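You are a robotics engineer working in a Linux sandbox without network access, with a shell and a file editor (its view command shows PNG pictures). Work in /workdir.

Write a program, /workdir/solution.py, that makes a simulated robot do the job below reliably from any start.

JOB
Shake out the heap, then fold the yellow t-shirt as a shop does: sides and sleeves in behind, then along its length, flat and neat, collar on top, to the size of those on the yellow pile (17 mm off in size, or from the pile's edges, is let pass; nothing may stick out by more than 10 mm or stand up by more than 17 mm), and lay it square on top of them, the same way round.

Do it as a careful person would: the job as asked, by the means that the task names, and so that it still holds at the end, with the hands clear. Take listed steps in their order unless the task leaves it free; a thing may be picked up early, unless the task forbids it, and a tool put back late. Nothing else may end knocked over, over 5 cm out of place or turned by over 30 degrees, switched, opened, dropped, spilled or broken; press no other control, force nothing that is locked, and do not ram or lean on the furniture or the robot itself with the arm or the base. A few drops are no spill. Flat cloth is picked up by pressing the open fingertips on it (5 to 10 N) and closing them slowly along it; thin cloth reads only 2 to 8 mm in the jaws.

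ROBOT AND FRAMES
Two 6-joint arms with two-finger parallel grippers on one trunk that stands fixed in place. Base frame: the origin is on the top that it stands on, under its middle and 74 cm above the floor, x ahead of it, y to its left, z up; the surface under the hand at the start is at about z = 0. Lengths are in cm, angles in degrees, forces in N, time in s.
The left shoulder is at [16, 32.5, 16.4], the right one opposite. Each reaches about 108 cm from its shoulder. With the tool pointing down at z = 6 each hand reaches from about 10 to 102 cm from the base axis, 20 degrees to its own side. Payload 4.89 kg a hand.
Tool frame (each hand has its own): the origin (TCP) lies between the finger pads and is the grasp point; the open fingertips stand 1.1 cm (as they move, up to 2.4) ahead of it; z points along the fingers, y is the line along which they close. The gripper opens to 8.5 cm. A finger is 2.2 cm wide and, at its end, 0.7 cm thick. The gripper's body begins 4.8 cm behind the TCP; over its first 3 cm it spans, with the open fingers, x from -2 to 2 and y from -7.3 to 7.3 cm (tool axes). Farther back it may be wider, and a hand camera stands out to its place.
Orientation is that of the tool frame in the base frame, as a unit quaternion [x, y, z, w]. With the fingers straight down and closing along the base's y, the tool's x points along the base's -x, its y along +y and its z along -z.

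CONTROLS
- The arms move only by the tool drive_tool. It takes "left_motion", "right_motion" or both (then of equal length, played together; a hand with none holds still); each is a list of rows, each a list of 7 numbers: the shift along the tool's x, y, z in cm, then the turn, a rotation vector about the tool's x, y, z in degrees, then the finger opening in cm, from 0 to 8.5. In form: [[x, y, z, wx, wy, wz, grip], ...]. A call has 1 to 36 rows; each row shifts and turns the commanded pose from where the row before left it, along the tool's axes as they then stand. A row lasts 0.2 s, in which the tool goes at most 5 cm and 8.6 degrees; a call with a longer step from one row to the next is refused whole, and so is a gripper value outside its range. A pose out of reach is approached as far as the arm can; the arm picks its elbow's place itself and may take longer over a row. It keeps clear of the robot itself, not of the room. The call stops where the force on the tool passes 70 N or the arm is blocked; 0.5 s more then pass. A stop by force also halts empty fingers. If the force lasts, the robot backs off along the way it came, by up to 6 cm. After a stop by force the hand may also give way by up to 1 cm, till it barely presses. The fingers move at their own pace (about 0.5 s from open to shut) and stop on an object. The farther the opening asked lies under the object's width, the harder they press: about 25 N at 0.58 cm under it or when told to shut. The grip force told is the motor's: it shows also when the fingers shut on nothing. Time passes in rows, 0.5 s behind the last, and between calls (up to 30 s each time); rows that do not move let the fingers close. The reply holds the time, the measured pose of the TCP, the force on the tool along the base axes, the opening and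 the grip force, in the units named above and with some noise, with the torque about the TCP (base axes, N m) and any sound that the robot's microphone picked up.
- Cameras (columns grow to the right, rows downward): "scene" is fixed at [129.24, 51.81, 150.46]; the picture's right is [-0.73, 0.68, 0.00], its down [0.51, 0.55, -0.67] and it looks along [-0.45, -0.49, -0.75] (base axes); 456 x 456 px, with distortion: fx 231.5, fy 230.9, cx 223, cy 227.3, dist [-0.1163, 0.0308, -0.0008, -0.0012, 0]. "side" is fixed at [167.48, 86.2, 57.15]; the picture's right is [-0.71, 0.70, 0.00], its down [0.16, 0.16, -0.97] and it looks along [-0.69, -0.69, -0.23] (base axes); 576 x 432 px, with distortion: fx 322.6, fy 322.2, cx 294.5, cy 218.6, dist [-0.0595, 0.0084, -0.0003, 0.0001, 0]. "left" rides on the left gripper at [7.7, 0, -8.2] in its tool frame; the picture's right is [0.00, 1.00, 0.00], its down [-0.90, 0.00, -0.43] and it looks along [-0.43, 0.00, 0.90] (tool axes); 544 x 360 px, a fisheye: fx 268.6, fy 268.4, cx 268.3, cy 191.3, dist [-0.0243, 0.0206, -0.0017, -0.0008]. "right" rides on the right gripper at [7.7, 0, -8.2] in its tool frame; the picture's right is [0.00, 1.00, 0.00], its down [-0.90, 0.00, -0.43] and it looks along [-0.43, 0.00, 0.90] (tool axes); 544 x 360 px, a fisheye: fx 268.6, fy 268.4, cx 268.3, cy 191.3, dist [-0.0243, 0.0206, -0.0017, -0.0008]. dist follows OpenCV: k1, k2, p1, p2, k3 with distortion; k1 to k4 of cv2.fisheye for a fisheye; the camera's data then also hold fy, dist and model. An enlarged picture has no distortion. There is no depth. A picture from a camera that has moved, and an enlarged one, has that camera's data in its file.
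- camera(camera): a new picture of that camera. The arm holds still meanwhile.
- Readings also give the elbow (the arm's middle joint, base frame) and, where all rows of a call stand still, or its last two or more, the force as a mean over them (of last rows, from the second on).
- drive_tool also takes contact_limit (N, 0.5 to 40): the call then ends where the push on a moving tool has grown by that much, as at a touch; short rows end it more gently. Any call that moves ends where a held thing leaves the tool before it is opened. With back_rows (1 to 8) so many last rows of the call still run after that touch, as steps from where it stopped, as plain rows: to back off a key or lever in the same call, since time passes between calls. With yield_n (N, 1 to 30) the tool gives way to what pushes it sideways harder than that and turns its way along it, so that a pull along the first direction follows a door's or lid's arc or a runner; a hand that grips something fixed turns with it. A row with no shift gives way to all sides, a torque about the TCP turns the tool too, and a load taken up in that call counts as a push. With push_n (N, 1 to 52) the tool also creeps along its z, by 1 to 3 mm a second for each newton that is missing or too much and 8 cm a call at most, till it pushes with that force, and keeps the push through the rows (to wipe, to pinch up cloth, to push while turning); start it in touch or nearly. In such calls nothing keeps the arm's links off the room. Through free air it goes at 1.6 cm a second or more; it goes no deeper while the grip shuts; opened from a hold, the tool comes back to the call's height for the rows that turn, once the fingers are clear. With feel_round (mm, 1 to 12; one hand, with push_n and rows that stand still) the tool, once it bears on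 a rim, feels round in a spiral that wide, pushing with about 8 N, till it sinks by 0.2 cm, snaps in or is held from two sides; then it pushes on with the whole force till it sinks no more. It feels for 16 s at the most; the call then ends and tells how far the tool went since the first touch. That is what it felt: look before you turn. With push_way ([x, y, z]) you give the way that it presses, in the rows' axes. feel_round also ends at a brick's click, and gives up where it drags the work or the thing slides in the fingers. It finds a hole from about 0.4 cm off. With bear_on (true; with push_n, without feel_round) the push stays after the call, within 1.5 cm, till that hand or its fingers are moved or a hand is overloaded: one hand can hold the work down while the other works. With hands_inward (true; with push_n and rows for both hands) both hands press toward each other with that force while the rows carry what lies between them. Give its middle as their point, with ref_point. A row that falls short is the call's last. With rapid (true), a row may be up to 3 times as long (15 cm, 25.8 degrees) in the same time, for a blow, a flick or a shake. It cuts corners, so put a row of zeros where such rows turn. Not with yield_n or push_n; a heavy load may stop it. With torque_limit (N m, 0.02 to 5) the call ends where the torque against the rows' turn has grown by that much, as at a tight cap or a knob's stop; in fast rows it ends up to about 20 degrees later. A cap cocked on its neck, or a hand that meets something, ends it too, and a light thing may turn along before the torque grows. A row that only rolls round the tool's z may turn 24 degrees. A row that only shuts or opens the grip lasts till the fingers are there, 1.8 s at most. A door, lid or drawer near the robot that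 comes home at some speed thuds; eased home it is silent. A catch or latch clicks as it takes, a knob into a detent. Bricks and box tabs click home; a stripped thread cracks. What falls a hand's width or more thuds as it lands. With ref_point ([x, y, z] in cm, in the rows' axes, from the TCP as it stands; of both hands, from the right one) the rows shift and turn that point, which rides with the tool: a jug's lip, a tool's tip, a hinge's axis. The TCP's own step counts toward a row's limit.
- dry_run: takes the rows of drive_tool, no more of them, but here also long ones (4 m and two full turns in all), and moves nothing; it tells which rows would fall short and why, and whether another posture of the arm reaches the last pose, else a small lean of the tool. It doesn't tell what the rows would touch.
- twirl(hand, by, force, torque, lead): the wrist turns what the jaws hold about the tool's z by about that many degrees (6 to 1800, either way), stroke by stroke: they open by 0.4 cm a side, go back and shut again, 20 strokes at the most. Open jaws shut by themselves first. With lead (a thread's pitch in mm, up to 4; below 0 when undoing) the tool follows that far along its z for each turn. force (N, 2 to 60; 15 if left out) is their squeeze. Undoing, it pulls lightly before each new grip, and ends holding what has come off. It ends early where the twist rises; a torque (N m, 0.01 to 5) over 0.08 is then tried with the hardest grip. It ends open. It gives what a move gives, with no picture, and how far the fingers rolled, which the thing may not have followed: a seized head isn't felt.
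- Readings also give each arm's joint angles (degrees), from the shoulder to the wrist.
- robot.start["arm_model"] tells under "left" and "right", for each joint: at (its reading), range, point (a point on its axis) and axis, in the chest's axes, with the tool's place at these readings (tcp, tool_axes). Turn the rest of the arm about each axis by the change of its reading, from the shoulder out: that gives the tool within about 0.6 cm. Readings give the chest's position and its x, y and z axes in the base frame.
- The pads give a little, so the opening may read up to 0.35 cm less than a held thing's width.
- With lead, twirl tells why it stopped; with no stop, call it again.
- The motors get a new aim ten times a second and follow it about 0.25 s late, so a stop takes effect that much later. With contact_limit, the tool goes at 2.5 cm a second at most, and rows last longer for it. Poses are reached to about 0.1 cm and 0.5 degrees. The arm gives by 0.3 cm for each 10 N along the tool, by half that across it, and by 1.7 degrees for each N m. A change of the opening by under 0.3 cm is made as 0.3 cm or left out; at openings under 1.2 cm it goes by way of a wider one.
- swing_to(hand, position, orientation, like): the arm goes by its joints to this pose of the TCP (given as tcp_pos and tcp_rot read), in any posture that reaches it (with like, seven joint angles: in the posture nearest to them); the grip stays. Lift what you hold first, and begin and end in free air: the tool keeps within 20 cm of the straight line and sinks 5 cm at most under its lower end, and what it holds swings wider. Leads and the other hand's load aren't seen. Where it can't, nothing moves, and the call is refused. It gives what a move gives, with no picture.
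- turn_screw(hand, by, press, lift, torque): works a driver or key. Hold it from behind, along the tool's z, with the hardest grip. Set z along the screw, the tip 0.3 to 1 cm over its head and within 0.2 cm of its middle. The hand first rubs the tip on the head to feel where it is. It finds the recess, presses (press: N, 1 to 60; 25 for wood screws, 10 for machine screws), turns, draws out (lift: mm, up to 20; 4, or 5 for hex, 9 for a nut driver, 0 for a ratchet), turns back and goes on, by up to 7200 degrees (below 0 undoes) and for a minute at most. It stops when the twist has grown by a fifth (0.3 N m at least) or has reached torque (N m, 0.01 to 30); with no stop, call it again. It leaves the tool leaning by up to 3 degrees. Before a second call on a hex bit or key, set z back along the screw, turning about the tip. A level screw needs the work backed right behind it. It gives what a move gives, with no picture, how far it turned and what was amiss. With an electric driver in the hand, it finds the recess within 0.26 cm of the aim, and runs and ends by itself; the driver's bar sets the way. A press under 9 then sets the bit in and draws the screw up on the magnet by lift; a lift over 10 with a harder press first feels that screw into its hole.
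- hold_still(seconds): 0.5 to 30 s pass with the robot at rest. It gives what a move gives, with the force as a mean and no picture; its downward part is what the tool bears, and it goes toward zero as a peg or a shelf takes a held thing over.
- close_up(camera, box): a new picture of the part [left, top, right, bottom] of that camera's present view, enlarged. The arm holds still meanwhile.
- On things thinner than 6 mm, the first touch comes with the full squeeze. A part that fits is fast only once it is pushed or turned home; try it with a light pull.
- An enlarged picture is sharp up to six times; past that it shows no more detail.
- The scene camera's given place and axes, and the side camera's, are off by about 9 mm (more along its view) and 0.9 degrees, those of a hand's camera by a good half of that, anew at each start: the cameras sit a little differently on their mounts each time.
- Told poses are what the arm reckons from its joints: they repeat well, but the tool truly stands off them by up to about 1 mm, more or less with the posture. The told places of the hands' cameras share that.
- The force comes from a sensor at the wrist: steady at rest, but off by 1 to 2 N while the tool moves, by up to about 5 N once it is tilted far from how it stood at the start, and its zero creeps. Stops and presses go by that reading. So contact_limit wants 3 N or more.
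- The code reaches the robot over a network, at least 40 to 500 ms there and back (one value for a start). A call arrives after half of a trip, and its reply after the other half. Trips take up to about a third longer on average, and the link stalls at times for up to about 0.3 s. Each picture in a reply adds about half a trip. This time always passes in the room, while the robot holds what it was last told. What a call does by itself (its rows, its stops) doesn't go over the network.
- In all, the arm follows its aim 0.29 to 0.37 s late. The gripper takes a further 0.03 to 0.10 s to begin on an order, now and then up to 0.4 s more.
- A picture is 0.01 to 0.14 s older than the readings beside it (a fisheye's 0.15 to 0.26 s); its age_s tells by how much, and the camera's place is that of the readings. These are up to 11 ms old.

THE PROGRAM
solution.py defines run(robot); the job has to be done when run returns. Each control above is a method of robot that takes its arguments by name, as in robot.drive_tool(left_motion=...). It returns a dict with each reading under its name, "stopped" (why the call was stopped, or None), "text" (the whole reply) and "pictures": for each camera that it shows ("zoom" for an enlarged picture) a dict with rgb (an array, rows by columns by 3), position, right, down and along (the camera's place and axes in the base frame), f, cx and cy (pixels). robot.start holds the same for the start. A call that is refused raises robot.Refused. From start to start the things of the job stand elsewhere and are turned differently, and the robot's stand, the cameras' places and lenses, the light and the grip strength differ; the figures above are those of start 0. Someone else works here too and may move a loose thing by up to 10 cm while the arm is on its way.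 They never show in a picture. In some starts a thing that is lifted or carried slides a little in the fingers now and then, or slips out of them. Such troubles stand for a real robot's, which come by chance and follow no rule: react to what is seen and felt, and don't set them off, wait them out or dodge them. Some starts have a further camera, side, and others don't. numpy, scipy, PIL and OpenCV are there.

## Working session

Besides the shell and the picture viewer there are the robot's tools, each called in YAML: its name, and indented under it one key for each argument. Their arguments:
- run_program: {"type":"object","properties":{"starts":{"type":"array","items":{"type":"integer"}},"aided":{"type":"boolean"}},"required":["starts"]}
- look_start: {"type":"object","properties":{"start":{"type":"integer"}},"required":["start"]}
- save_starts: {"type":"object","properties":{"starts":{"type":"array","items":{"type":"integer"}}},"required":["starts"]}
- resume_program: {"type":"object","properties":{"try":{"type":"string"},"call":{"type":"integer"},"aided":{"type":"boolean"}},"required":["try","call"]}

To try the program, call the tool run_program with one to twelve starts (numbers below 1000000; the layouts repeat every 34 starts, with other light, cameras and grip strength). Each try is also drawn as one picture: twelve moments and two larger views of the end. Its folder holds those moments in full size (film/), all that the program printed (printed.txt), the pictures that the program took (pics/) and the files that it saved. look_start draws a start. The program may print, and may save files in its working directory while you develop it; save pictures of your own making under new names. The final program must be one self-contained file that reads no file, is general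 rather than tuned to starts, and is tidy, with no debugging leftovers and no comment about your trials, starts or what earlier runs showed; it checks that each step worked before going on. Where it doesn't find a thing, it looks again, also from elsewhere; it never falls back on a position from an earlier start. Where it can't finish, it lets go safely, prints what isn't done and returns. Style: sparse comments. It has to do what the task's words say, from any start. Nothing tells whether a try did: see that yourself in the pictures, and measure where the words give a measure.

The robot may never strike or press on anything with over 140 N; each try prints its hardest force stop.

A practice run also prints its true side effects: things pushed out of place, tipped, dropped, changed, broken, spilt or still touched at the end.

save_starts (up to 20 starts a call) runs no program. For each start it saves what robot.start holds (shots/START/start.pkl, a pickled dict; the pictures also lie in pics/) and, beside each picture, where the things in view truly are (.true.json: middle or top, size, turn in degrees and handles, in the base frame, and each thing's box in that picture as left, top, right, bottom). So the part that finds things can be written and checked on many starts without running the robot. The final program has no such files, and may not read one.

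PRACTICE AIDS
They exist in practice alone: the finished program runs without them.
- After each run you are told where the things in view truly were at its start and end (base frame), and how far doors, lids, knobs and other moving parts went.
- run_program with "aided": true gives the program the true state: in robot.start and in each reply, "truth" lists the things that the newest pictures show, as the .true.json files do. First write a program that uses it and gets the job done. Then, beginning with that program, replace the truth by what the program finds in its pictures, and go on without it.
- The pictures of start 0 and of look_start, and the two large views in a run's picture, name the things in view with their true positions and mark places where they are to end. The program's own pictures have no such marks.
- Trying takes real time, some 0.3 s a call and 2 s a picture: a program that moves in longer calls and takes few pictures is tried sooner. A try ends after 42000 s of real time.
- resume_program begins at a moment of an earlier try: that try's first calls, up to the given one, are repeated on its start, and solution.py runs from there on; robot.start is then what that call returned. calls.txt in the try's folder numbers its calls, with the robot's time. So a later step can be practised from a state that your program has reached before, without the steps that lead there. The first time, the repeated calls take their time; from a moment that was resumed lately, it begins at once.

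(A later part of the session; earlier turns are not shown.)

```bash
cd /workdir; cat src/c_rig.py src/g_paths.py; cat tools/td.py; cat /tmp/ov1.py /tmp/ov2.py /tmp/ov3.py
```

```text
# ---------------------------------------------------------------- motion

FLOOR = 17.0
SCALES = np.array([1, 1, 1, 0.2, 0.4, 0.4, 0])


class Trouble(Exception):
    """A step did not work."""


def pose(xy, z, yaw, grip, lean=(0.0, 0.0)):
    """A hand's state: place, yaw, lean along x and y, finger opening."""
    return np.array([xy[0], xy[1], z, yaw, lean[0], lean[1], grip], float)


def changed(state, shift=(0.0, 0.0), z=None, grip=None):
    state = state.copy()
    state[:len(shift)] += shift
    if z is not None:
        state[2] = z
    if grip is not None:
        state[6] = grip
    return state


def rotations(states):
    flat = states.reshape(-1, 7)
    lean = Rotation.from_rotvec(np.stack([-flat[:, 5], flat[:, 4], 0 * flat[:, 0]], -1), degrees=True)
    turn = Rotation.from_euler("z", flat[:, 3], degrees=True)
    return ((lean * turn).as_matrix() * [-1.0, 1.0, -1.0]).reshape(states.shape[:-1] + (3, 3))


def densify(keys, step=4.6, turn=8.0):
    """Key states (n, 2, 7) of both hands, the first where they stand, to one state a row."""
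    steps = np.broadcast_to(step, len(keys) - 1)
    rows = []
    for a, b, length in zip(keys, keys[1:], steps):
        d = b - a
        spin, tilt = np.abs(d[:, 3]), np.hypot(d[:, 4], d[:, 5])
        lean = np.radians(np.maximum(np.hypot(a[:, 4], a[:, 5]), np.hypot(b[:, 4], b[:, 5])))
        count = max(np.linalg.norm(d[:, :3], axis=1).max() / length, np.sqrt(spin ** 2 + tilt ** 2 + spin * tilt * lean).max() / turn, 1)
        count = math.ceil(count - 1e-6)
        rows += [a + d * (k + 1) / count for k in range(count)]
    return np.array(rows)


def shortened(keys, free):
    """The keys after the first, without those that can be skipped."""
    way, k = [], 0
    while k < len(keys) - 1:
        k = next(n for n in range(len(keys) - 1, k, -1) if n == k + 1 or free(keys[k], keys[n]))
        way.append(keys[k])
    return np.array(way)


class Rig:
    """Both arms, driven by states in the base frame."""

    def __init__(self, robot):
        self.robot = robot
        self.arms = [Arm(robot.start, hand) for hand in HANDS]
        self.random = np.random.default_rng(0)
        self.state = np.zeros((2, 7))
        self.state[:, 6] = [8.5 if robot.start[hand + "_width"] > 1.5 else 0.0 for hand in HANDS]
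        self.read(robot.start)

    def read(self, reply):
        self.reply = reply
        for i, hand in enumerate(HANDS):
            rot = Rotation.from_quat(reply[hand + "_tcp_rot"]).as_matrix()
            lean = unit(-rot[:2, 2]) * math.degrees(math.acos(min(1.0, -rot[2, 2])))
            yaw = bearing(-(tool(0, lean) @ tool(0).T).T[:2] @ rot[:, 0])
            joints = reply[hand + "_joint angles"]
            near = self.arms[i].side * (joints[0] - joints[6])
            give = 0.03 * max(0.0, reply[hand + "_wrist_force"][2] - 2.0)
            place = np.array(reply[hand + "_tcp_pos"]) - give * UP
            self.state[i, :6] = [*place, near + wrap(yaw - near), *lean]
        return reply

    def width(self, i):
        return self.reply[HANDS[i] + "_width"]

    def force(self, i):
        return np.array(self.reply[HANDS[i] + "_wrist_force"])

    def unwound(self, i, state):
        """The same state, with the yaw that lies within the wrist's range."""
        joints = self.arms[i].solve(state[:3], rotations(state))[0]
        near = self.arms[i].side * (joints[0] - joints[5])
        return np.array([*state[:3], near + wrap(state[3] - near), *state[4:]])

    def rooms(self, states):
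        """For pairs of states (..., 2, 7): the clearance of the left arm, of the right arm, and between the two."""
        solved = [arm.solve(states[..., i, :3], rotations(states[..., i, :])) for i, arm in enumerate(self.arms)]
        return np.stack([solved[0][2], solved[1][2], arms_gap(solved[0][1], solved[1][1])], -1)

    def room(self, states):
        return self.rooms(states).min(-1)

    def play(self, rows, **options):
        """Sends the states (n, 2, 7) as rows; returns why the robot stopped, or None."""
        states = np.concatenate([self.state[None], rows])
        rots = rotations(states)
        motion = {}
        for i, hand in enumerate(HANDS):
            if np.ptp(states[:, i], axis=0).max() > 1e-6:
                before = rots[:-1, i].transpose(0, 2, 1)
                shifts = np.einsum("nij,nj->ni", before, np.diff(states[:, i, :3], axis=0))
                turns = Rotation.from_matrix(before @ rots[1:, i]).as_rotvec(degrees=True)
                motion[hand + "_motion"] = np.hstack([shifts, turns, np.clip(states[1:, i, 6:], 0, 8.5)])
        for first in range(0, len(rows) if motion else 0, 36):
            self.read(self.robot.drive_tool(**{k: m[first:first + 36].tolist() for k, m in motion.items()}, **options))
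            self.state[:, 6] = rows[first:first + 36][-1, :, 6]
            if self.reply["stopped"]:
                return self.reply["stopped"]
        return None

    def follow(self, keys, step=4.6, turn=8.0, **options):
        return self.play(densify(np.concatenate([self.state[None], keys]), step, turn), **options)

    def settle(self, seconds=0.5):
        self.read(self.robot.hold_still(seconds=seconds))

    def route(self, goal, margin):
        """Key states that take the hands to the goal, clear of the robot and above what lies on the table."""
        ends = np.array([self.state, goal])
        spare = self.rooms(ends) - 0.25

        def free(*keys):
            rows = densify(np.array(keys), 3.0, 6.0)
            away = rows[:, None] - ends
            lowest = np.minimum(FLOOR, (ends[..., 2] + np.linalg.norm(away[..., :2], axis=-1)).min(1))
            far = np.linalg.norm(away * SCALES, axis=-1)
            need = np.minimum(margin, (spare + 0.04 * np.concatenate([far, far.max(-1, keepdims=True)], -1)).min(1))
            return (rows[..., 2] > lowest - 0.1).all() and (self.rooms(rows) >= need).all()

        def joined(a, b):
            ways = ([a, b], [a, np.array([b[0], a[1]]), b], [a, np.array([a[0], b[1]]), b])
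            return next((way for way in ways if free(*way)), None)

        raised, moving = ends.copy(), np.linalg.norm((goal - self.state) * SCALES, axis=-1) > 0.5
        raised[:, moving, 2] = np.maximum(raised[:, moving, 2], FLOOR)
        trees = [[[end, top] if free(end, top) else [end]] for end, top in zip(ends, raised)]
        side, branch = 0, trees[0][0]
        for attempt in range(4000):
            if branch:
                other = min(trees[1 - side], key=lambda way: np.linalg.norm((way[-1] - branch[-1]) * SCALES) * self.random.uniform(1, 2))
                middle = joined(branch[-1], other[-1])
                if middle:
                    return shortened((branch + middle + other[::-1])[::1 - 2 * side], free)
            side = attempt % 2
            branch = trees[side][self.random.integers(len(trees[side]))]
            branch = branch + [self.wander(branch[-1])]
            branch = branch if free(*branch[-2:]) else None
            trees[side] += [branch] if branch else []
        keep("noway", (self.state, goal, margin))  # dev
        raise Trouble("no free way for the arms")

    def wander(self, states):
        """The states with one hand moved at random, mostly up, toward its own shoulder and toward upright."""
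        states, i, size = states.copy(), self.random.integers(2), self.random.choice([4, 10, 20])
        home = self.arms[i].base[:2] - states[i, :2]
        drift = unit(home) * np.clip(np.linalg.norm(home) / 30 - 1, -1, 1)
        states[i, :6] += size * self.random.normal([*drift, 0.4, 0, 0, 0], [1, 1, 0.6, 2, 1, 1])
        states[i, 2] = min(states[i, 2], 55)
        pointing = rotations(states[i])[:2, 2]
        states[i, 4:6] *= 1 - size / 25
        states[i, :2] += self.random.choice([0, FLANGE]) * (rotations(states[i])[:2, 2] - pointing)
        states[i] = self.unwound(i, states[i])
        return states

    def travel(self, left=None, right=None):
        goal = np.array([self.state[i] if s is None else self.unwound(i, s) for i, s in enumerate((left, right))])
        for margin in (3.8, 5.0, 6.0):
            keys = self.route(goal, margin)
            keys[:, :, 6] = goal[:, 6]
            if not self.follow(keys) and np.abs(self.state - goal)[:, :3].max() < 2.0:
                return
            log("SHORT", margin, keys.round(1).tolist(), self.state.round(1).tolist(), self.reply["text"])  # dev
        raise Trouble("an arm did not get through")


# ---------------------------------------------------------------- the shirt and the ways it is handled

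LENGTH, HALF_WIDTH = 44.0, 15.7
HALF_OUTLINE = [(0, 5.4), (5, 14), (10, 24), (18.3, 19.8), (18, HALF_WIDTH), (LENGTH, HALF_WIDTH)]
OUTLINE = np.array(HALF_OUTLINE + [(u, -v) for u, v in HALF_OUTLINE[::-1]])
SHOULDER = np.array([(5, 14), (6.5, 16.5), (10, 17.5), (16, 17)])
SIDE_GRIPS = np.array([(10.5, 22.5), (42.5, 14.5)])  # the sleeve's tip and the hem's corner
HEM_GRIP = SIDE_GRIPS[1]
SLEEVE_SPAN, HEM_SPAN, DRAWS = 43.0, 28.5, (0, 6, 11)
PATS = [(10.5, 4.5, 4.5), (19.0, 6.6, 3.0)]  # along the pile, across it, finger opening
LOPSIDED = 0.7  # the folded shirt hangs this much toward one side
HANG, LAY_BACK, LAY_CURVE = 45.0, 47.0, [(41, 38), (29, 28), (7, 4.5), (0, 1.0)]


def hand_line(angle):
    """The bearing from the right hand to the left, counted so that turning between two of them never crosses the arms."""
    return 90 + wrap(angle - 90)


def pinch_path(points, z, angle, opening, tilt=(0.0, 0.0)):
    path = Path(tilt)
    path.add("above", [at(point, z + 6) for point in points], angle, opening)
    path.add("pinch", [at(point, z) for point in points], angle, weight=1.5)
    return path


def leave(path, way, opening, wipe):
    tips, angle = path.marks[-1][:, :3], path.marks[-1][1, 3]
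    roll = path.marks[-1][:, 4:6].mean(0)
    path.add("open", tips + 0.1 * UP, angle, opening, roll)
    path.add("wipe", tips + wipe, angle, opening, roll)
    path.add("rise", tips + wipe + at(way, 5), angle, opening, roll)


class Lay:
    """Where hanging cloth is laid out: the hands end at `end`, going along `angle`, the left one on that side."""

    def __init__(self, end, angle, side, cost, hand=None):
        self.end, self.way, self.cost, self.hand = end, heading(angle), cost, hand
        self.side = side  # dev
        self.line = hand_line(angle + 90 * side)
        self.top = end - LAY_BACK * self.way

    def finish(self, path, gap):
        path.hold("stretch", self.top, HANG, self.line, gap)
        path.hold("shake", self.top, HANG - 10, self.line, gap)
        path.hold("shake", self.top, HANG, self.line, gap)
        for back, z in LAY_CURVE:
            path.hold("lay", self.end - back * self.way, z, self.line, gap)
        path.weights[-1] = 1.0
        leave(path, self.way, 1.4, at(3.5 * self.way, -0.2))
        return path

    def path_from(self, points, z, opening, gap):
        line = hand_line(bearing(points[0] - points[1])) if gap else self.line
        path = pinch_path(points, z, line, opening)
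        path.add("lift", [at(point, 6 + 3 * z) for point in points], line)
        path.carry("lift", self.top, HANG, self.line, np.clip(gap - 2, 0, max(dist(*points) - 2, 20)))
        return self.finish(path, gap)


def flap_path(points, feet, line, opening, level, slack, draw=0.0):
    """Takes the cloth at the points over the crease on which the feet lie, after drawing all of it that far out."""
    inward, radius = unit(feet[0] - points[0]), np.linalg.norm(feet - points, axis=1) - opening / 2
    path, feet = pinch_path(points, 0.0, line, opening), feet - draw * inward
    for share in (0.3, 1.0) if draw else ():
        path.add("fold", [at(point - share * draw * inward, 1.2) for point in points], line)
    for turn in (30, 60, 90, 120, 150, 180):
        across, up = heading(turn)
        heights = 0.5 + 0.9 * radius * up + (level - 0.5) * turn / 180
        path.add("fold", np.c_[feet - np.outer(radius * across, inward), heights], line, roll=inward * turn / 5)
    path.weights[-1] = 1.0
    leave(path, inward, slack, at((3 * slack - 1) * inward, 0.0))
    return path


def crease_at(u, width):
    """Where a side is folded for that width; the strip narrows toward the hem, which spreads again when it hangs."""
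    return width / 2 + 0.45 - 0.035 * u


def side_fold_path(frame, grips, width, level, order):
    """Takes the sleeve and the hem corner (u, v) over the crease; with order 1 the left hand has the hem."""
    grips, line = grips[::-order], hand_line(frame.angle + 90 - 90 * order)
    feet = np.c_[grips[:, 0], np.sign(grips[:, 1]) * crease_at(grips[:, 0], width)]
    return flap_path(frame.xy(grips), frame.xy(feet), line, 2.5, np.array([level, 1.5])[::-order], 1.4)


def drag_path(points, line, shift):
    """Draws the cloth along the table by these points."""
    path = pinch_path(points, 0.0, line, 2.5)
    for share, z in ((0.3, 1.5), (1.0, 1.0)):
        path.add("drag", [at(point + share * shift, z) for point in points], line)
    path.weights[-1] = 1.0
    leave(path, unit(shift), 1.4, at(3.5 * unit(shift), -0.2))
    return path


def grips_of(box, u, side):
    """Two spots across a folded shirt, the left hand's on that side, and the line between the hands."""
    across = side * (box.width / 2 - 1.7)
    return box.xy([(u, across), (u, -across)]), hand_line(box.angle + 90 * side)


def hem_fold_path(strip, crease, side, draw, depth):
    strip = strip.narrowed(1.1)
    points, line = grips_of(strip, strip.length - depth, side)
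    return flap_path(points, grips_of(strip, crease, side)[0], line, 2.8, 2.2, 1.6, draw)


def fold_pinch_path(packet, points, line):
    return pinch_path(points, 0.4, line, 5.0, 8 * packet.axes[0])


def leave_fold(path, way):
    tips, line = path.marks[-1][:, :3], path.marks[-1][1, 3]
    path.weights[-1] = 1.0
    for stage, rise in (("open", 0.9), ("rise", 6.2)):
        path.add(stage, tips + at(2.8 * way, rise), line, 6.4, 20 * way)
    return path


def pile_keys(path, pile, side, packet, run_up):
    """Draws the hanging shirt's lower end over the pile's collar end, lays it down and opens the far fingers."""
    line, gap, hang = hand_line(pile.angle - 90 * side), packet.width - 3.7, pile.length - 4.2
    end, way = (pile.length + packet.length) / 2 - 3.5, pile.axes[0]
    keys = [(-run_up, hang + 2, 0), (-run_up / 2.4, hang - 3, 0), (4.5, hang - 7, 10), (11, 7.5, 15), (end - 3, 4, 20), (end, 1.8, 20)]
    path.flaring = 5.0
    (path.carry if path.marks else path.hold)("lift", pile.xy((-run_up, LOPSIDED)), pile.top + hang + 5, line, gap)
    for along, height, roll in keys:
        path.hold("lay", pile.xy((along, LOPSIDED * min(1, 1.1 - along / 22))), pile.top + height, line, gap, roll=roll * way)
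    return leave_fold(path, way)


def place_path(packet, pile, side, run_up):
    """Lifts the folded shirt by its fold and takes it to the pile."""
    points, line = grips_of(packet, packet.length - 2.0, side)
    path, hang = fold_pinch_path(packet, points, line), pile.length - 4.0
    for along, height in ((0.06, 0.14), (0.27, 0.47), (0.46, 0.8), (0.58, 1.1), (0.6, 1.3)):
        path.hold("lift", packet.xy((packet.length - 4 - along * hang, 0)), 1 + height * hang, line, packet.width - 3.7)
    return pile_keys(path, pile, side, packet, run_up)


def pat_path(pile, along, across, opening):
    points = pile.xy([(along, v) for v in across])
    return pinch_path(points, pile.top + 0.7, hand_line(pile.angle + 90 * np.sign(across[0])), opening)


def towed(packet, far, turn):
    """Where the folded shirt trails when the middle of its fold is drawn that far, along a way turned that much."""
    angle = packet.angle + turn * (1 - math.exp(-far / 17))
    fold = packet.xy((packet.length, 0)) + far * heading(packet.angle + turn)
    return Box(fold - packet.length / 2 * heading(angle), angle, packet.length, packet.width)


def tow_path(packet, far, turn):
    path = fold_pinch_path(packet, packet.xy([(packet.length - 2.0, 0)] * 2), packet.angle + 90)
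    for share in (0.1, 0.3, 0.6, 1.0):
        box = towed(packet, share * far, turn)
        path.hold("drag", box.xy((box.length - 3.4, 0)), 1.8, box.angle + 90, 0, roll=20 * box.axes[0])
    return leave_fold(path, box.axes[0])
"""offline access to the pictures of a tidy run"""
exec(open('/workdir/tools/lib.py').read())
log=lambda *a:None
MP=np.array([7.7,0,-8.2]); MA=np.array([[0,1,0],[-.902,0,-.431],[-.431,0,.902]])
def pic(f):
    p=json.load(open(f[:-4]+'.json')); p['rgb']=cv2.imread(f)[...,::-1].copy(); return p
def state_of(p):
    rot=(MA.T@np.array([p['right'],p['down'],p['along']])).T; rot=Rotation.from_matrix(rot).as_matrix()
    lean=unit(-rot[:2,2])*math.degrees(math.acos(min(1,-rot[2,2]))); yaw=bearing(-(tool(0,lean)@tool(0).T).T[:2]@rot[:,0])
    return np.array([*(np.array(p['position'])-rot@MP),yaw,*lean,8.5])
def viewof(p,i,other=None):
    v=View(p,i); st=np.array([state_of(p)]*2); st[1-i]=other if other is not None else pose(ARMS[1-i].base[:2]+[0,36*(1-2*(1-i))],30,0,8.5)
    v.hide(*blockers(ARMS,st,i)); v.state=st; return v
class Run:
    def __init__(s,run,start):
        s.d=d=f'/workdir/runs/{run}_start{start}'; s.files={int(os.path.basename(f)[:3]):f for f in sorted(glob.glob(d+'/pics/*.png')) if not os.path.basename(f).startswith('000')}
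        ks=sorted(s.files)[:8]; P=[pic(s.files[k]) for k in ks]
        s.survey=[viewof(p,n%2,state_of(P[n^1])) for n,p in enumerate(P)]; s.rest=sorted(s.files)[8:]
        c=f'/tmp/cal_{run}_{start}.pkl'
        if not os.path.exists(c):
            e=calibrate(s.survey); pickle.dump((e,find_table(s.survey)),open(c,'wb'))
        s.errors,s.corners=ld(c); s.tmask=MAP.fill(s.corners); s.table=MAP.depth(s.tmask)
        for v in s.survey: v.remount(s.errors[v.hand])
        s.G=G=Grid((20,0),70,.2); F=[s.hp(v) for v in s.survey]; s.ref=sum(a*b for a,b in F)/np.maximum(sum(b*1. for a,b in F),1); s.on=MAP.sample(s.table,G.points()[...,:2])>2
        s.hc=f'/tmp/hands_{run}_{start}.pkl'; s.hands=ld(s.hc) if os.path.exists(s.hc) else {}
    def hp(s,v):
        a,b=v.flat(s.G); g=grey(a); h=s.G.blur(g,.2)-s.G.blur(g,.8); return np.clip(h,-.04,.04),b
    def view(s,k,hand=None):
        f=s.files[k]; p=pic(f)
        if hand is None and 'zoom' not in f: hand=int('right' in f)
        s.margin=[0,0]
        if hand is None and k in s.hands: hand=s.hands[k]
        if hand is None:
            d=[]
            for i in (0,1):
                v=View(p); v.remount(s.errors[i]); a,b=s.hp(v); m=b&s.on; d.append(np.corrcoef(a[m],s.ref[m])[0,1])
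            hand=s.hands[k]=int(np.argmax(d)); s.margin=d; pickle.dump(s.hands,open(s.hc,'wb'))
        v=viewof(p,hand); v.remount(s.errors[hand]); return v
    def pair(s,k):
        n=s.rest.index(k); return [s.view(k),s.view(s.rest[n+1])]
exec(open('/workdir/tools/td.py').read())
log=print
R=Run('020',934795); print(R.errors)
c=np.array([39.1,31.7])
for kp,kf in ((23,None),(263,285),(471,493)):
    V=R.pair(kp); print(kp,[v.hand for v in V]); pile=as_pile(V,c,R.table)
    if kf:
        V=R.pair(kf); t=Top(V,pile,R.table); print(kf,[v.hand for v in V],t.neat())
for s in (211683,579619,932414,86035,700125,323555,662078,952065,567385,549492,26398,934795):
    R=Run('020',s); print(s,[[round(float((v.flat(MAP)[0].min(-1)>=250)[v.flat(MAP)[1]&R.tmask].mean()),2),round(float((v.flat(MAP)[0].max(-1)>=250)[v.flat(MAP)[1]&R.tmask].mean()),2),int(np.median(v.flat(MAP)[0][v.flat(MAP)[1]&R.tmask]))] for v in R.survey[:4]])
exec(open('/workdir/tools/td.py').read())
R=Run('020',934795); T=[]
for k in map(int,sys.argv[1:]):
    v=R.view(k,0); c=v.place+v.rays(np.array(v.rgb.shape[1::-1])/2)*(-v.place[2]/v.rays(np.array(v.rgb.shape[1::-1])/2)[2]); half=.55*v.place[2]
    g=Grid(c,half,2*half/300); rgb,seen=v.flat(g,.5); tb=seen&(MAP.sample(R.table,g.points()[...,:2])>0)
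    r,gr,b=np.moveaxis(np.log(cv2.GaussianBlur(rgb,(0,0),.8).astype('f4')+8),-1,0); y=gr-b-.8*(r-gr)
    Y,Rd=colours(rgb,tb); im=rgb.copy(); im[Y&tb]=im[Y&tb]*[.5,1,.5]; im[Rd&tb]=im[Rd&tb]*[1,.3,1]; im[~tb]//=2
    T+=[label(im,k),cv2.applyColorMap(np.clip(y*255/.8,0,255).astype('u1'),cv2.COLORMAP_JET)[...,::-1].copy()]
grid(T,6)
exec(open('/workdir/tools/td.py').read())
TR={211683:(39.1,31.7,68),579619:(42.7,-46.8,-71),932414:(10.7,-19.4,-106),86035:(28.1,-13.4,-52),700125:(34.5,43,42),323555:(34,-49.7,-85),662078:(43.6,34.8,36),952065:(34.5,43,42),567385:(41.7,33.2,13),549492:(41.3,35.6,62),26398:(35.7,-50.1,-66),934795:(39.1,31.7,68)}
def costs_of(views, grid, heights):
    def weave(view, z):
        image = cv2.cvtColor(view.flat(grid, z)[0], cv2.COLOR_RGB2GRAY)
        image = grid.blur(image, 0.08) - grid.blur(image, 0.5)
        return image / np.sqrt(grid.blur(image ** 2, 0.6) + 2.0)
    return np.array([grid.blur(np.var([weave(view, z) for view in views], axis=0), 0.7) for z in heights])
jobs=[(s,None,None) for s in TR if s!=934795]+[(934795,263,285),(934795,471,493),(934795,263,292),(934795,471,501),(934795,263,305),(934795,471,513)]
for s,kp,kf in jobs[8:]:
    R=Run('020',s); c=np.array(TR[s][:2]); kp=kp or (R.rest[-4] if s!=86035 else 380); kf=kf or R.rest[-2]
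    V=R.pair(kp); pile=as_pile(V,c,R.table); sh=pile_shape(V,c,pile.top-1.4,R.table)
    V=R.pair(kf); t=Top(V,pile,R.table); g=Grid(pile.centre,14,.1); hs=np.arange(2,16,.25); C=costs_of(V,g,hs); H=hs[C.argmin(0)]-pile.top; ratio=C.min(0)/np.median(C,0); inner=pile.outside(g.points()[...,:2])<-2.5
    bad=inner&((H>4.3)|(H<-2))
    print(s,kf,'red',(pile.uv(t.shape.red)-pile.red).round(1),'printed',(pile.uv(t.shape.printed)-pile.uv(sh.printed)).round(1),'ratio',np.percentile(ratio[inner],[50,90,97]).round(2),'bad %.3f'%(bad.sum()/inner.sum()),np.percentile(ratio[bad],[2,10,50]).round(2) if bad.any() else '','peak %.2f'%t.peak,flush=True)
```

```bash
cd /workdir; cat src/dev.py; ls tools exp; cat /tmp/end20.py; ls runs | tail -30; tail -25 runs/020_start567385/calls.txt | cut -c1-200
```

```text
import pickle, time
T0 = time.time()
COUNT = [0]
def keep(name, obj):
    COUNT[0] += 1
    with open("k%03d_%s.pkl" % (COUNT[0], name), "wb") as f: pickle.dump(obj, f)
def log(*a):
    with open("log.txt", "a") as f: print(*a, file=f)
def say(rig, tag):
    L = rig.reply
    log(tag, "t=%.1f real=%.0f" % (L["clock"], time.time() - T0), *[f"{h[0]}:{L[h+'_tcp_pos']} F{L[h+'_wrist_force']} w{L[h+'_width']}" for h in HANDS], L["stopped"] or "")
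def tee(rep):
    for t in rep.get("truth", []):
        if t["name"] == "yellow t-shirt": return t
TAG = ["x"]
def tell(rep):
    t = tee(rep)
    if t: log("   ", COUNT[0], TAG[0], t["own_corners"], t["neck"], t["lies_open"], t["top_z"], "real=%.0f" % (time.time() - T0))
class Budget(Exception): pass
def budget():
    if time.time() - T0 > LIMIT[0]: raise Budget()
LIMIT = [3000]
CAMS = {}
KEYS = {(41, 59, 28, 39, 5, 34): 0, (40, 49, 28, 39, 5, 32): 1, (56, 3, 30, 51, -50, 27): 2, (52, 58, 37, 39, 2, 32): 3, (41, 60, 29, 39, 4, 30): 4, (40, 45, 36, 39, 2, 36): 5, (41, 52, 34, 47, 1, 29): 6, (44, 55, 31, 46, 9, 31): 7, (40, 46, 36, 39, 5, 35): 8, (54, 14, 33, 59, -49, 34): 9, (42, 55, 35, 39, 4, 34): 10, (56, 7, 29, 47, -46, 31): 11, (41, 54, 29, 47, 2, 30): 12, (39, 54, 32, 56, 2, 31): 13, (60, 2, 30, 54, -47, 35): 14, (54, 57, 26, 47, 8, 36): 15, (47, 1, 27, 45, -34, 37): 16, (46, 11, 37, 58, -37, 35): 17, (45, 61, 30, 38, 7, 37): 18, (55, 10, 28, 48, -36, 35): 19, (44, 56, 30, 39, 5, 33): 20, (55, 11, 27, 56, -36, 34): 21, (44, 60, 27, 39, 3, 36): 22, (37, 55, 27, 39, 2, 35): 23, (45, 52, 28, 39, 3, 36): 24, (55, 10, 32, 60, -51, 34): 25, (42, 58, 34, 47, 3, 32): 26, (46, 62, 29, 47, 1, 27): 27, (42, 60, 31, 46, 9, 30): 28, (56, 6, 37, 55, -33, 35): 29, (44, 51, 28, 39, 5, 37): 30, (47, 63, 29, 39, 3, 35): 31, (52, 56, 35, 39, 0, 36): 32, (39, 52, 32, 47, 9, 32): 33}
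def which(robot):
    k = np.array(robot.start['left_tcp_pos'] + robot.start['right_tcp_pos'])
    return min(KEYS.items(), key=lambda e: dist(e[0], k))[1]

VARIANTS = {}
def setup(robot):
    log("start", which(robot))
def snap(rig, point, half, tag):
    if "side" not in rig.robot.start["pictures"] or not hasattr(rig.robot, "dry_run"): return
    v = View(rig.robot.start["pictures"]["side"]); c = v.pixels(point); r = half * v.focal[0] / dist(v.place, point)
    try:
        rep = rig.robot.close_up(camera="side", box=np.clip([c - r, c + r], 0, v.clear.shape[::-1]).round().astype(int).ravel().tolist())
    except rig.robot.Refused as e: return log("snap refused", e)
    keep("side-" + tag, dict(pic=rep["pictures"]["zoom"], truth=rep.get("truth"))); TAG0 = TAG[0]; TAG[0] = tag; tell(rep); TAG[0] = TAG0

def truth_now(rig, tag):
    if not hasattr(rig.robot, "dry_run"): return
    t = tee(rig.robot.camera(camera="scene"))
    if t: log("TRUTH", tag, t["top_z"], t["centre"], t["corners"], t["neck"])
exp:
cam2.py
e1.py
e2.py
e3.py
e4.py
e5.py
f1.py
f2.py
f3.py
fl.py
v13.py
v14.py
v16.py
v17.py
v18.py
v19.py

tools:
build.sh
cam.py
camdata.py
fake.py
fin.py
grid.py
keys.py
lays.py
lib.py
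masks.py
mast.py
montage0.py
montage1.py
relief.py
scn.py
seq.py
show.py
sim.py
strips.py
t1.py
td.py
tdry.py
tidy.sh
tk.py
top.py
exec(open('/workdir/tools/td.py').read())
TR={211683:(39.1,31.7,68),579619:(42.7,-46.8,-71),932414:(10.7,-19.4,-106),86035:(28.1,-13.4,-52),700125:(34.5,43,42),323555:(34,-49.7,-85),662078:(43.6,34.8,36),952065:(34.5,43,42),567385:(41.7,33.2,13),549492:(41.3,35.6,62),26398:(35.7,-50.1,-66),934795:(39.1,31.7,68)}
exec(open('/tmp/TR.py').read()) if os.path.exists('/tmp/TR.py') else None
T=[]; run=sys.argv[1]
for a in sys.argv[2:]:
    s,_,k=a.partition(':'); R=Run(run,s); k=int(k) if k else R.rest[-2]; V=R.pair(k); x,y,yaw=TR[int(s)]; P=Box(np.array([x,y]),yaw+270,22.9,18.9,5.0)
    class GG(Grid):
        def points(self,z=0.0):
            uv=Grid.points(self)[...,:2]; return np.dstack([P.xy(uv),z+0*uv[...,0]])
    gg=GG((11.45,0),16,0.1); H=relief(V,gg,np.arange(2,16,.25))
    out=[]
    for z in (5.6,6.3):
        sh=pile_shape(V,P.centre,z,R.table); u,v=P.uv(sh.rim).T
        out.append(np.array([-u.min(),u.max()-22.9,v.max()-9.45,-v.min()-9.45]).round(1))
    inner=(P.outside(gg.points()[...,:2])<-2.5)&(H<10.5); Hm=ndimage.median_filter(H[::3,::3],7)
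    print(s,k,[v.hand for v in V],np.round(R.margin,2),'beyond collar/fold/+v/-v',*out,'top %.1f median %.1f'%(np.percentile(Hm[inner[::3,::3]],99.5),np.median(H[inner])),flush=True)
    im=cv2.remap(V[0].rgb,V[0].pixels(gg.points(6.8)).astype('f4'),None,1)
    hm=cv2.applyColorMap(np.clip((H-4.5)*255/5,0,255).astype('u1'),cv2.COLORMAP_JET)[...,::-1].copy()
    for I in (im,hm): cv2.polylines(I,[gg.cells(P.uv(P.corners())).round().astype('i4')],True,(0,0,255) if I is im else (255,255,255))
    cv2.polylines(im,[gg.cells(P.uv(sh.rim)).round().astype('i4')],True,(0,140,0))
    T+=[label(im,f"{s} {k}"),hm]
grid(T,6)
018_start50
018_start55
018_start56
018_start58
018_start62
018_start66
019_start68
019_start69
019_start70
019_start71
019_start74
019_start78
019_start80
019_start81
019_start84
019_start86
019_start89
019_start96
020_start211683
020_start26398
020_start323555
020_start549492
020_start567385
020_start579619
020_start662078
020_start700125
020_start86035
020_start932414
020_start934795
020_start952065
145 347.5 s hold_still
146 347.6 s close_up
147 353.9 s drive_tool
148 357.0 s drive_tool
149 357.9 s drive_tool
150 358.8 s drive_tool
151 360.9 s drive_tool
152 368.9 s drive_tool
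153 370.0 s drive_tool
154 372.1 s hold_still
155 375.4 s drive_tool
156 378.6 s drive_tool
157 384.7 s drive_tool
158 387.8 s drive_tool
159 389.1 s drive_tool
160 397.2 s drive_tool
161 398.9 s drive_tool
162 402.0 s drive_tool
163 403.2 s drive_tool
164 409.6 s drive_tool
165 410.6 s hold_still
166 410.7 s close_up
167 414.0 s drive_tool
168 415.1 s hold_still
169 415.2 s close_up
```

```bash
cd /workdir; export OMP_NUM_THREADS=2; time python /tmp/end20.py 020 567385 86035 211683 579619 932414 700125 323555 662078 952065 549492 26398
```

```text
567385 196 [0, 0] [0 0] beyond collar/fold/+v/-v [-0.   0.1  0.5  0.8] [-0.3 -0.1  0.4  0.5] top 8.7 median 7.8
86035 415 [1, 1] [0 0] beyond collar/fold/+v/-v [-0.1  1.  -0.8  0.5] [-0.3  0.8 -1.   0.3] top 8.8 median 7.7
211683 219 [0, 0] [0 0] beyond collar/fold/+v/-v [0.  0.6 0.1 0.6] [-0.4  0.4 -0.1  0.3] top 8.0 median 7.4
579619 170 [1, 1] [0 0] beyond collar/fold/+v/-v [ 0.7  1.  -0.6  1.3] [ 0.5  0.8 -0.8  1. ] top 8.3 median 7.4
932414 442 [1, 1] [0 0] beyond collar/fold/+v/-v [ 0.1  1.1 -0.3  1.1] [-0.3  0.9 -0.5  0.9] top 8.2 median 7.2
700125 176 [0, 0] [0 0] beyond collar/fold/+v/-v [ 0.8  0.5 -0.5  0.9] [ 0.4  0.2 -0.6  0.7] top 7.9 median 7.3
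323555 174 [1, 1] [0 0] beyond collar/fold/+v/-v [0.4 0.5 0.5 0. ] [-0.   0.4  0.2 -0.1] top 8.0 median 7.4
662078 160 [0, 0] [0 0] beyond collar/fold/+v/-v [0.5 1.1 0.2 0.8] [ 0.   0.8 -0.   0.5] top 7.9 median 7.0
952065 178 [0, 0] [0 0] beyond collar/fold/+v/-v [ 0.1  0.6 -0.  -0.2] [-0.3  0.4 -0.1 -0.1] top 8.3 median 7.5
549492 167 [0, 0] [0 0] beyond collar/fold/+v/-v [1.3 0.2 0.6 0.6] [ 1.1 -0.1  0.4  0.4] top 8.3 median 7.4
26398 192 [1, 1] [0 0] beyond collar/fold/+v/-v [-0.5  1.2  0.4  0.4] [-0.9  1.1  0.2  0.1] top 8.1 median 7.5
real	0m21.749s
user	0m22.553s
sys	0m0.853s
```

View /workdir/view/g.png

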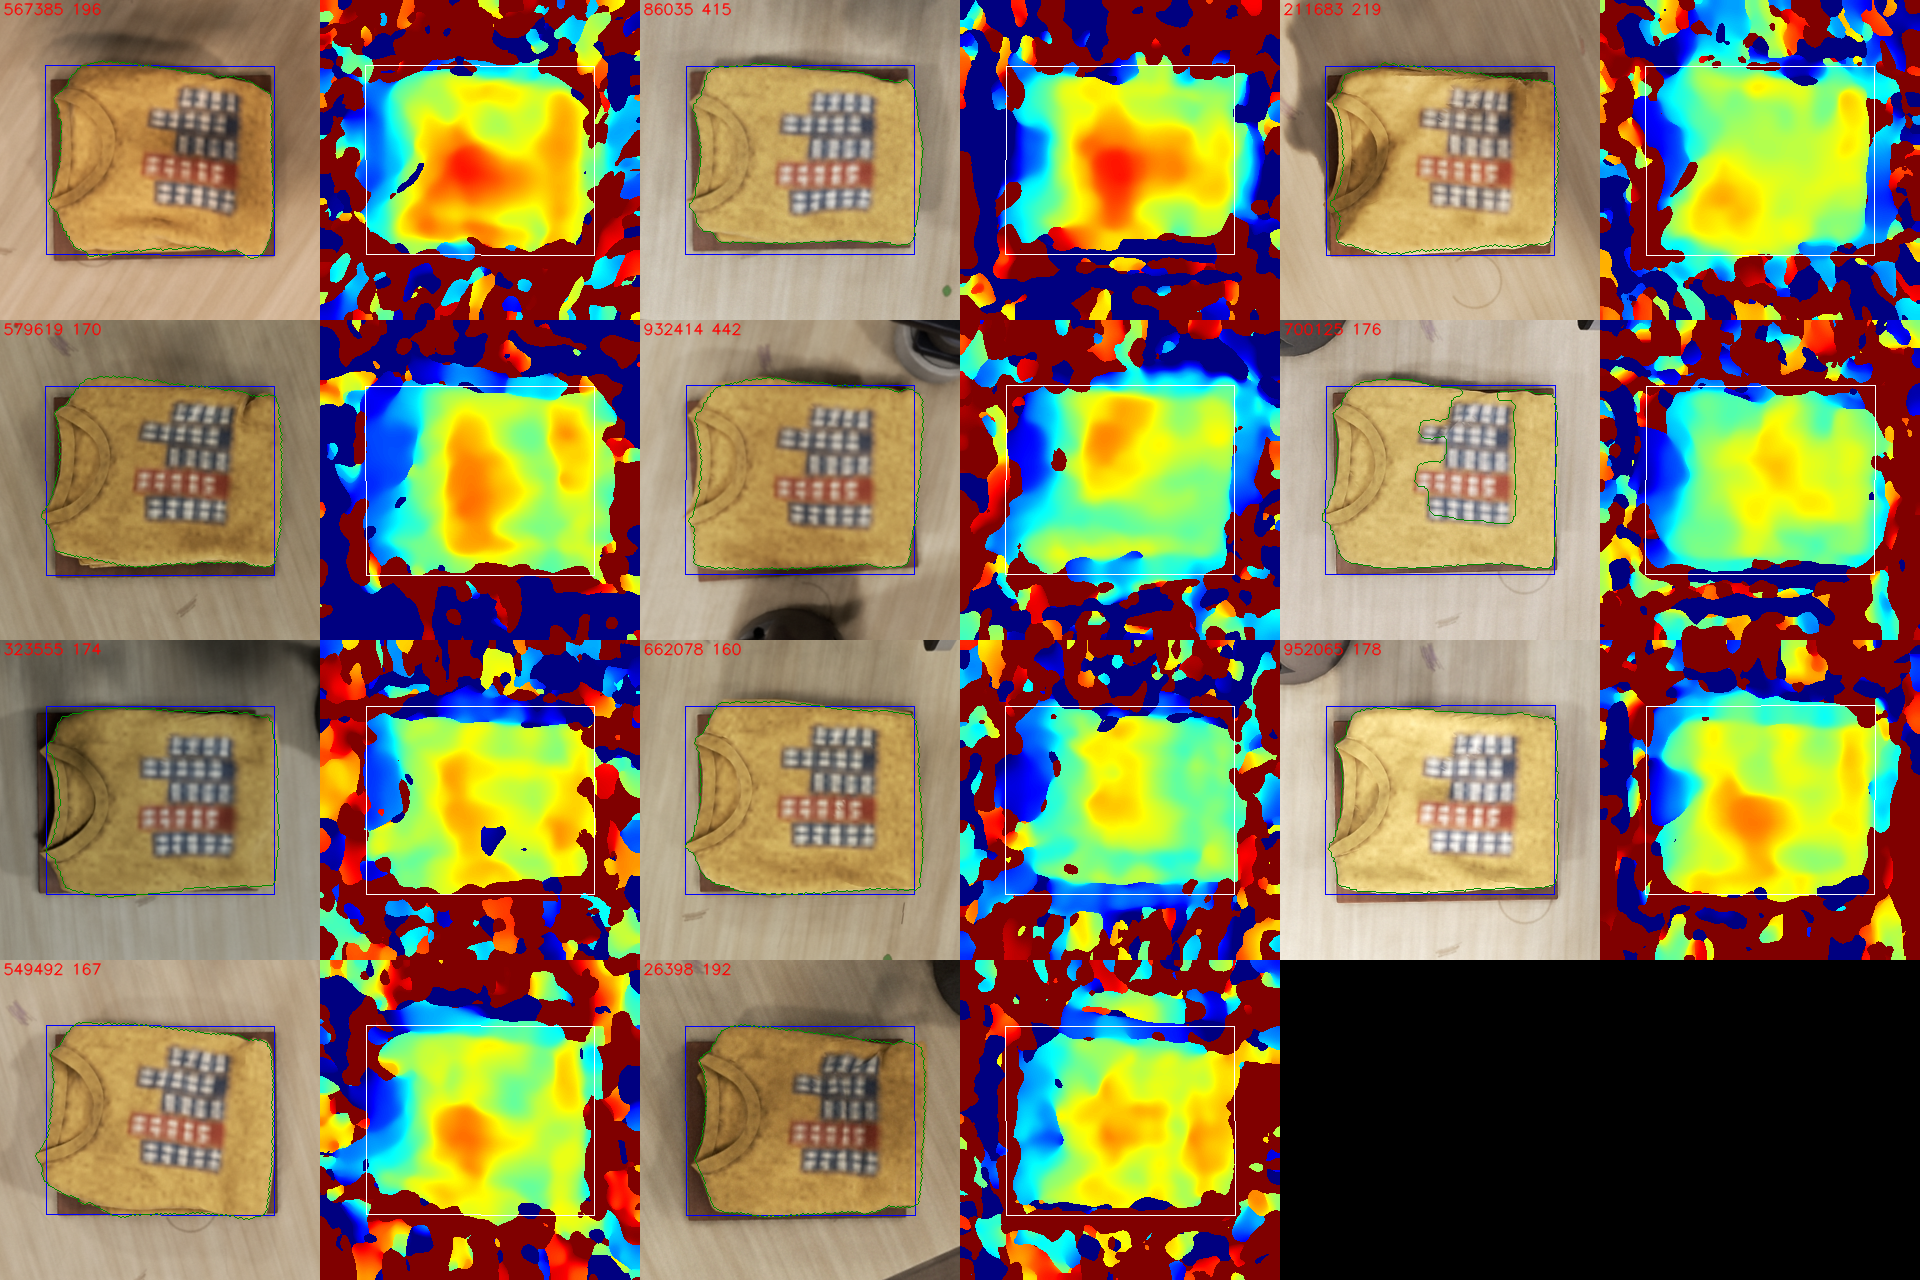

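```bash
cd /workdir; cat exp/f3.py | head -60; echo ------; cat exp/fl.py | head -40; cat tools/build.sh tools/lib.py; cat src/b_kin.py | head -50; ls runs | awk -F_ '{print $1}' | uniq | tr '\n' ' '; ls runs/020_start567385
```

```text
def side_fold(rig,pts,o,a,sign,f,w,roll_end,tag,zend,gap):
    n=perp(a)*sign
    axis=a*np.sign((pts[0]-pts[1])@a)
    pinch2(rig,pair([at(p,0) for p in pts],axis,w,splay=10),w)
    snap(rig,'left',tag+'pl'); snap(rig,'right',tag+'pr')
    d=np.array([(p-o)@n-f-w/2 for p in pts]); base=np.array([p-n*((p-o)@n-f) for p in pts])
    keys=[]
    for t in (25,50,75,100,125,150,180):
        c,s=math.cos(math.radians(t)),math.sin(math.radians(t))
        P=[at(base[i]+n*(d[i]*c+0.3*t/180),0.5+0.9*d[i]*s+(zend-0.5)*t/180) for i in (0,1)]
        keys.append(near_yaw(pair(P,axis,0,splay=10,roll=-n*roll_end*t/180),rig.state))
    log('room',rig.room(np.array(keys)).round(1))
    rig.follow(keys,step=3.5); say(rig,'over'); snap(rig,'left',tag+'l'); snap(rig,'right',tag+'r')
    e=keys[-1].copy(); e[:,6]=gap; e[:,2]+=0.1
    e2=e.copy(); e2[:,:2]-=n*0.1
    e3=e.copy(); e3[:,:2]-=n*3.5
    e4=e3.copy(); e4[:,:2]-=n*1; e4[:,2]+=4
    rig.follow([e,e2,e3,e4],step=[3,3,1.2,4.6]); say(rig,'released')
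def sides(rig):
    o=np.array([19.15,-3.05]); a=heading(-2)
    S=lambda u,v:o+a*u+perp(a)*v
    side_fold(rig,[np.array([30.6,19.2]),np.array([58.7,10.9])],o,a,1,9.0,2.5,35,'L',1.2,1.4)
    side_fold(rig,[np.array([59.0,-19.9]),np.array([28.7,-26.6])],o,a,-1,9.0,2.5,55,'R',1.6,1.4)
    stereo(rig,'fold2',S(20,0),26,44)
    snap(rig,'side','fold2s',at(S(20,0),3),24)
def zfold(rig):
    o=np.array([19.0,-3.0]); a=heading(-2.2); n=perp(a)
    S=lambda u,v:o+a*u+n*v
    w=3.5; V=(7.7,-7.7)
    pinch2(rig,pair([at(S(2.6,v),0) for v in V],n,w),w,z0=0.4)
    snap(rig,'left','pl'); snap(rig,'right','pr')
    K=lambda u,z,roll=0:near_yaw(pair([at(S(u,v),z) for v in V],n,0,roll=a*roll),rig.state)
    rig.follow([K(5,5),K(14,19),K(24,32),K(32,41)],step=4); say(rig,'lifted'); snap(rig,'side','hang',at(S(32,0),21),25); snap(rig,'left','hangl')
    # hem to touch at u=32; fold at u=14; collar to end at u=37
    rig.follow([K(32,38.5),K(27,35),K(21,29),K(15,21.5)],step=3); say(rig,'hem down'); snap(rig,'side','hemdown',at(S(24,0),10),22)
    rig.follow([K(20,19,5),K(26,14.5,15),K(31,8.5,25),K(34.5,1.8,35)],step=3); say(rig,'over'); snap(rig,'side','over',at(S(26,0),3),18)
    e=rig.state.copy(); e[:,6]=1.6; e[:,2]+=0.1
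    e2=e.copy(); e2[:,:2]+=a*0.1
    e3=e.copy(); e3[:,:2]+=a*3.5
    e4=e3.copy(); e4[:,:2]+=a*1; e4[:,2]+=4
    rig.follow([e,e2,e3,e4],step=[3,3,1.2,4.6]); say(rig,'released')
    stereo(rig,'final',S(26,0),18); snap(rig,'side','finals',at(S(26,0),2),16)
def run(robot):
    rig=begin(robot)
    if robot.start['clock']<100: sides(rig)
    else: zfold(rig)
------
def unw(rig,st): return np.array([rig.unwound(i,st[i]) for i in (0,1)])
def near_yaw(st,ref):
    st=st.copy(); st[...,3]=ref[:,3]+wrap(st[...,3]-ref[:,3]); return st
def pair(P,axis,grip,splay=15,roll=(0,0)):
    u=np.asarray(axis); yaw=bearing(u); s=np.broadcast_to(splay,2)
    return np.array([holding(P[0],yaw-180,grip,u*s[0]+roll),holding(P[1],yaw,grip,-u*s[1]+roll)])
def pinch(rig,st,w,z0=0.0,push=7):
    up=st.copy(); up[:,2]=12+z0; up[:,6]=w
    rig.travel(*up,floor=12); say(rig,'above')
    up=unw(rig,up)
    def Z(z,g): o=up.copy(); o[:,2]=z; o[:,6]=g; return o
    rig.follow([Z(finger_reach(w)+0.9+z0,w)])
    s=rig.state.copy(); rows=[]
    for k,g in enumerate([w,w,w,w,w*.8,w*.6,w*.4,w*.2,0,0]):
        r=s.copy(); r[:,6]=g; r[:,:2]+=0.06*(k%2==0)*np.array([heading(y) for y in s[:,3]]); rows.append(r)
    rig.play(np.array(rows),push_n=push); say(rig,'pinched'); log(rig.reply.get('text','')[:300])
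def look(rig,name,c,r=28):
    rig.travel(pose((c[0]+4,c[1]),46,0,8.5,(10,0)),pose((40,-42),30,60,8.5),floor=14); say(rig,'view')
    return tee(snap(rig,'left',name,at(c,0),r))
def look_pile(rig,name,c,r=20):
    rig.travel(pose((50,5),35,0,8.5),pose((c[0]+4,c[1]),44,0,8.5,(10,0)),floor=18); say(rig,'view')
    return tee(snap(rig,'right',name,at(c,5),r))
def release(rig,back,grip=2.5,rise=4):
    e=rig.state.copy(); e[:,6]=grip; e[:,2]+=0.06
    e2=e.copy(); e2[:,2]+=0.06
    e3=e.copy(); e3[:,:2]+=back; e3[:,2]+=rise
    rig.follow([e,e2,e3]); say(rig,'released')
def begin(robot):
    for k,v in MODEL.items(): robot.start.setdefault(k,v)
    return Rig(robot)
LEANS=np.array([(x,y) for x in range(-60,61,10) for y in range(-60,61,10) if math.hypot(x,y)<=61],float)
def held_states(tips,yaw,leans):
    s=np.zeros((len(leans),7)); s[:,3]=yaw; s[:,4:6]=leans
    s[:,:3]=tips-REACH*rotations(s)[...,2]; return s
def relean(rig,keys,need=3.0):
    """keep fingertips and yaw, change leans as little as needed"""
    tips=fingertips(keys); layers=[]
    for k,key in enumerate(keys):
        o=[]
        for i in (0,1):
#!/bin/bash
cd /workdir; cat $(ls src/[a-y]_*.py) src/dev.py "$@" > solution.py
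import glob,pickle,re,sys,os,json,time
for _f in sorted(glob.glob('/workdir/src/[a-y]_*.py')): exec(compile(open(_f).read(),_f,'exec'))
def ld(f): return pickle.load(open(f,'rb'))
def log(*a): print(*a)
def keep(*a): pass
np.set_printoptions(linewidth=200,suppress=True,precision=2)
def grid(tiles,cols,path='/workdir/view/g.png'):
    h=max(t.shape[0] for t in tiles);w=max(t.shape[1] for t in tiles);out=[]
    for t in tiles:
        if t.ndim==2: t=np.dstack([t]*3)
        o=np.zeros((h,w,3),'u1');o[:t.shape[0],:t.shape[1]]=t;out.append(o)
    while len(out)%cols: out.append(np.zeros((h,w,3),'u1'))
    cv2.imwrite(path,np.vstack([np.hstack(out[i:i+cols]) for i in range(0,len(out),cols)])[...,::-1])
def label(t,s,y=14,c=(255,0,0)):
    t=np.ascontiguousarray(t); cv2.putText(t,str(s),(3,y),0,0.5,c,1,cv2.LINE_AA); return t
class Stub:
    def __init__(s,state): s.state=state; s.arms=ARMS
ARMS=[Arm(ld('/workdir/shots/2/start.pkl'),h) for h in HANDS]
def mkview(d,errors=None):
    i=HANDS.index(d['cam']); v=View(d['pic'],i); v.hide(*blockers(ARMS,d['state'],i))
    if errors is not None: v.remount(errors[i])
    return v
SURVEYS=[0,1,2,9,12,15,17,18,20,27,28,32]
def survey(s): 
    D=[dict(ld(f),cam='left' if 'left' in f else 'right') for f in sorted(glob.glob(f'/workdir/runs/006_start{s}/k*t[0-3].pkl'))]
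    return [mkview(d) for d in D],{t['name']+str(t['centre'][2]>3 and 'folded' in t['name']):t for d in D for t in d['truth']}
def draw(S,V,z=0.3,half=32,px=320):
    g=Grid(S.centre,half,2*half/px); im=V.flat(g,z)[0].copy()
    for c,ar in S.reds: cv2.circle(im,tuple(int(x) for x in g.cells(c)),int((ar/3.14)**.5/g.cell),(0,0,255),1)
    cv2.polylines(im,[g.cells(S.rim).round().astype('i4')],True,(0,130,0)); return g,im


# ---------------------------------------------------------------- arm geometry

UPPER, FORE, OFFSET, WRIST, FLANGE = 42.5, 39.2, 13.4, 10.0, 24.2
MAST = np.array([[[0, 0, 0], [0, 0, 6]], [[-7, 0, 10], [4, 0, 10]], [[0, 0, 8], [-15, 0, 78]],
                 [[-13, 0, 78], [-13, 0, 90]]], float)
MAST_RADII, MAST_X = np.array([5.5, 4.5, 2.5, 6.0]), -8.0
MAST_SLACK = np.array([0.5, 0.5, 1.0, 1.5, 2.0, 2.5, 2.5, 2.5, 2.5])
LINK_RADII = np.array([7.5, 7.5, 5.5, 6.0, 4.5, 4.2, 4.2, 4.2, 2.2, 2.5, 1.5])


def segment_gaps(a, b):
    """Distances between the segments a (..., m, 2, dim) and b (..., n, 2, dim), as (..., m, n)."""
    a, b = (np.moveaxis(x, (-2, -1), (0, 1)).astype(np.float32, order="C") for x in (a[..., :, None, :, :], b[..., None, :, :, :]))
    u, v, w = a[1] - a[0], b[1] - b[0], [p - q for p, q in zip(a[0], b[0])]
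    uu, vv, uv, uw, vw = (sum(p * q for p, q in zip(x, y)) for x, y in ((u, u), (v, v), (u, v), (u, w), (v, w)))
    s = np.clip((uv * vw - vv * uw) / np.maximum(uu * vv - uv * uv, 1e-3), 0, 1)
    t = np.clip((uv * s + vw) / (vv + 1e-6), 0, 1)
    s = np.clip((uv * t - uw) / (uu + 1e-6), 0, 1)
    return np.sqrt(sum((z + s * x - t * y) ** 2 for x, y, z in zip(u, v, w)))


class Arm:
    """Closed-form posture (elbow up) of one arm, with its links as capsules."""

    def __init__(self, start, hand):
        model = start["arm_model"][hand]
        self.base = np.array(model["point"][0]) + start["chest position"]
        self.side = model["axis"][0][2]
        self.limits = np.delete(np.array(model["range"]), 2, axis=0)

    def solve(self, pos, rot):
        """For arrays of poses: the joint angles, the links, and the room (cm) left by the arm's own limits."""
        x, y, z = rot[..., 0], rot[..., 1], rot[..., 2]
        wrist = pos - FLANGE * z
        d = wrist - self.base
        radius = np.hypot(d[..., 0], d[..., 1])
        az = np.arctan2(d[..., 1], d[..., 0]) - self.side * np.arcsin(np.minimum(OFFSET / (radius + 1e-9), 1))
        out = np.stack([np.cos(az), np.sin(az), 0 * az], -1)
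        across = self.side * np.cross(UP, out)
        axis5 = self.side * unit(np.cross(z, across))
        elbow_end = d - WRIST * axis5
        r, h = (elbow_end * out).sum(-1), elbow_end[..., 2]
        span = np.hypot(r, h)
        bend = np.arccos(np.clip((span ** 2 - UPPER ** 2 - FORE ** 2) / (2 * UPPER * FORE), -1, 1))
        lift = np.arctan2(r, h) - np.arctan2(FORE * np.sin(bend), UPPER + FORE * np.cos(bend))
        joints = np.degrees(np.stack([
            self.side * ((az + np.pi) % (2 * np.pi) - np.pi), lift, bend,
            lift + bend + np.arctan2(axis5[..., 2], (axis5 * out).sum(-1)),
003 004 005 006 007 008 009 010 011 012 013 014 015 016 017 018 019 020 calls.txt
film
film.png
pics
printed.txt
solution.py
```

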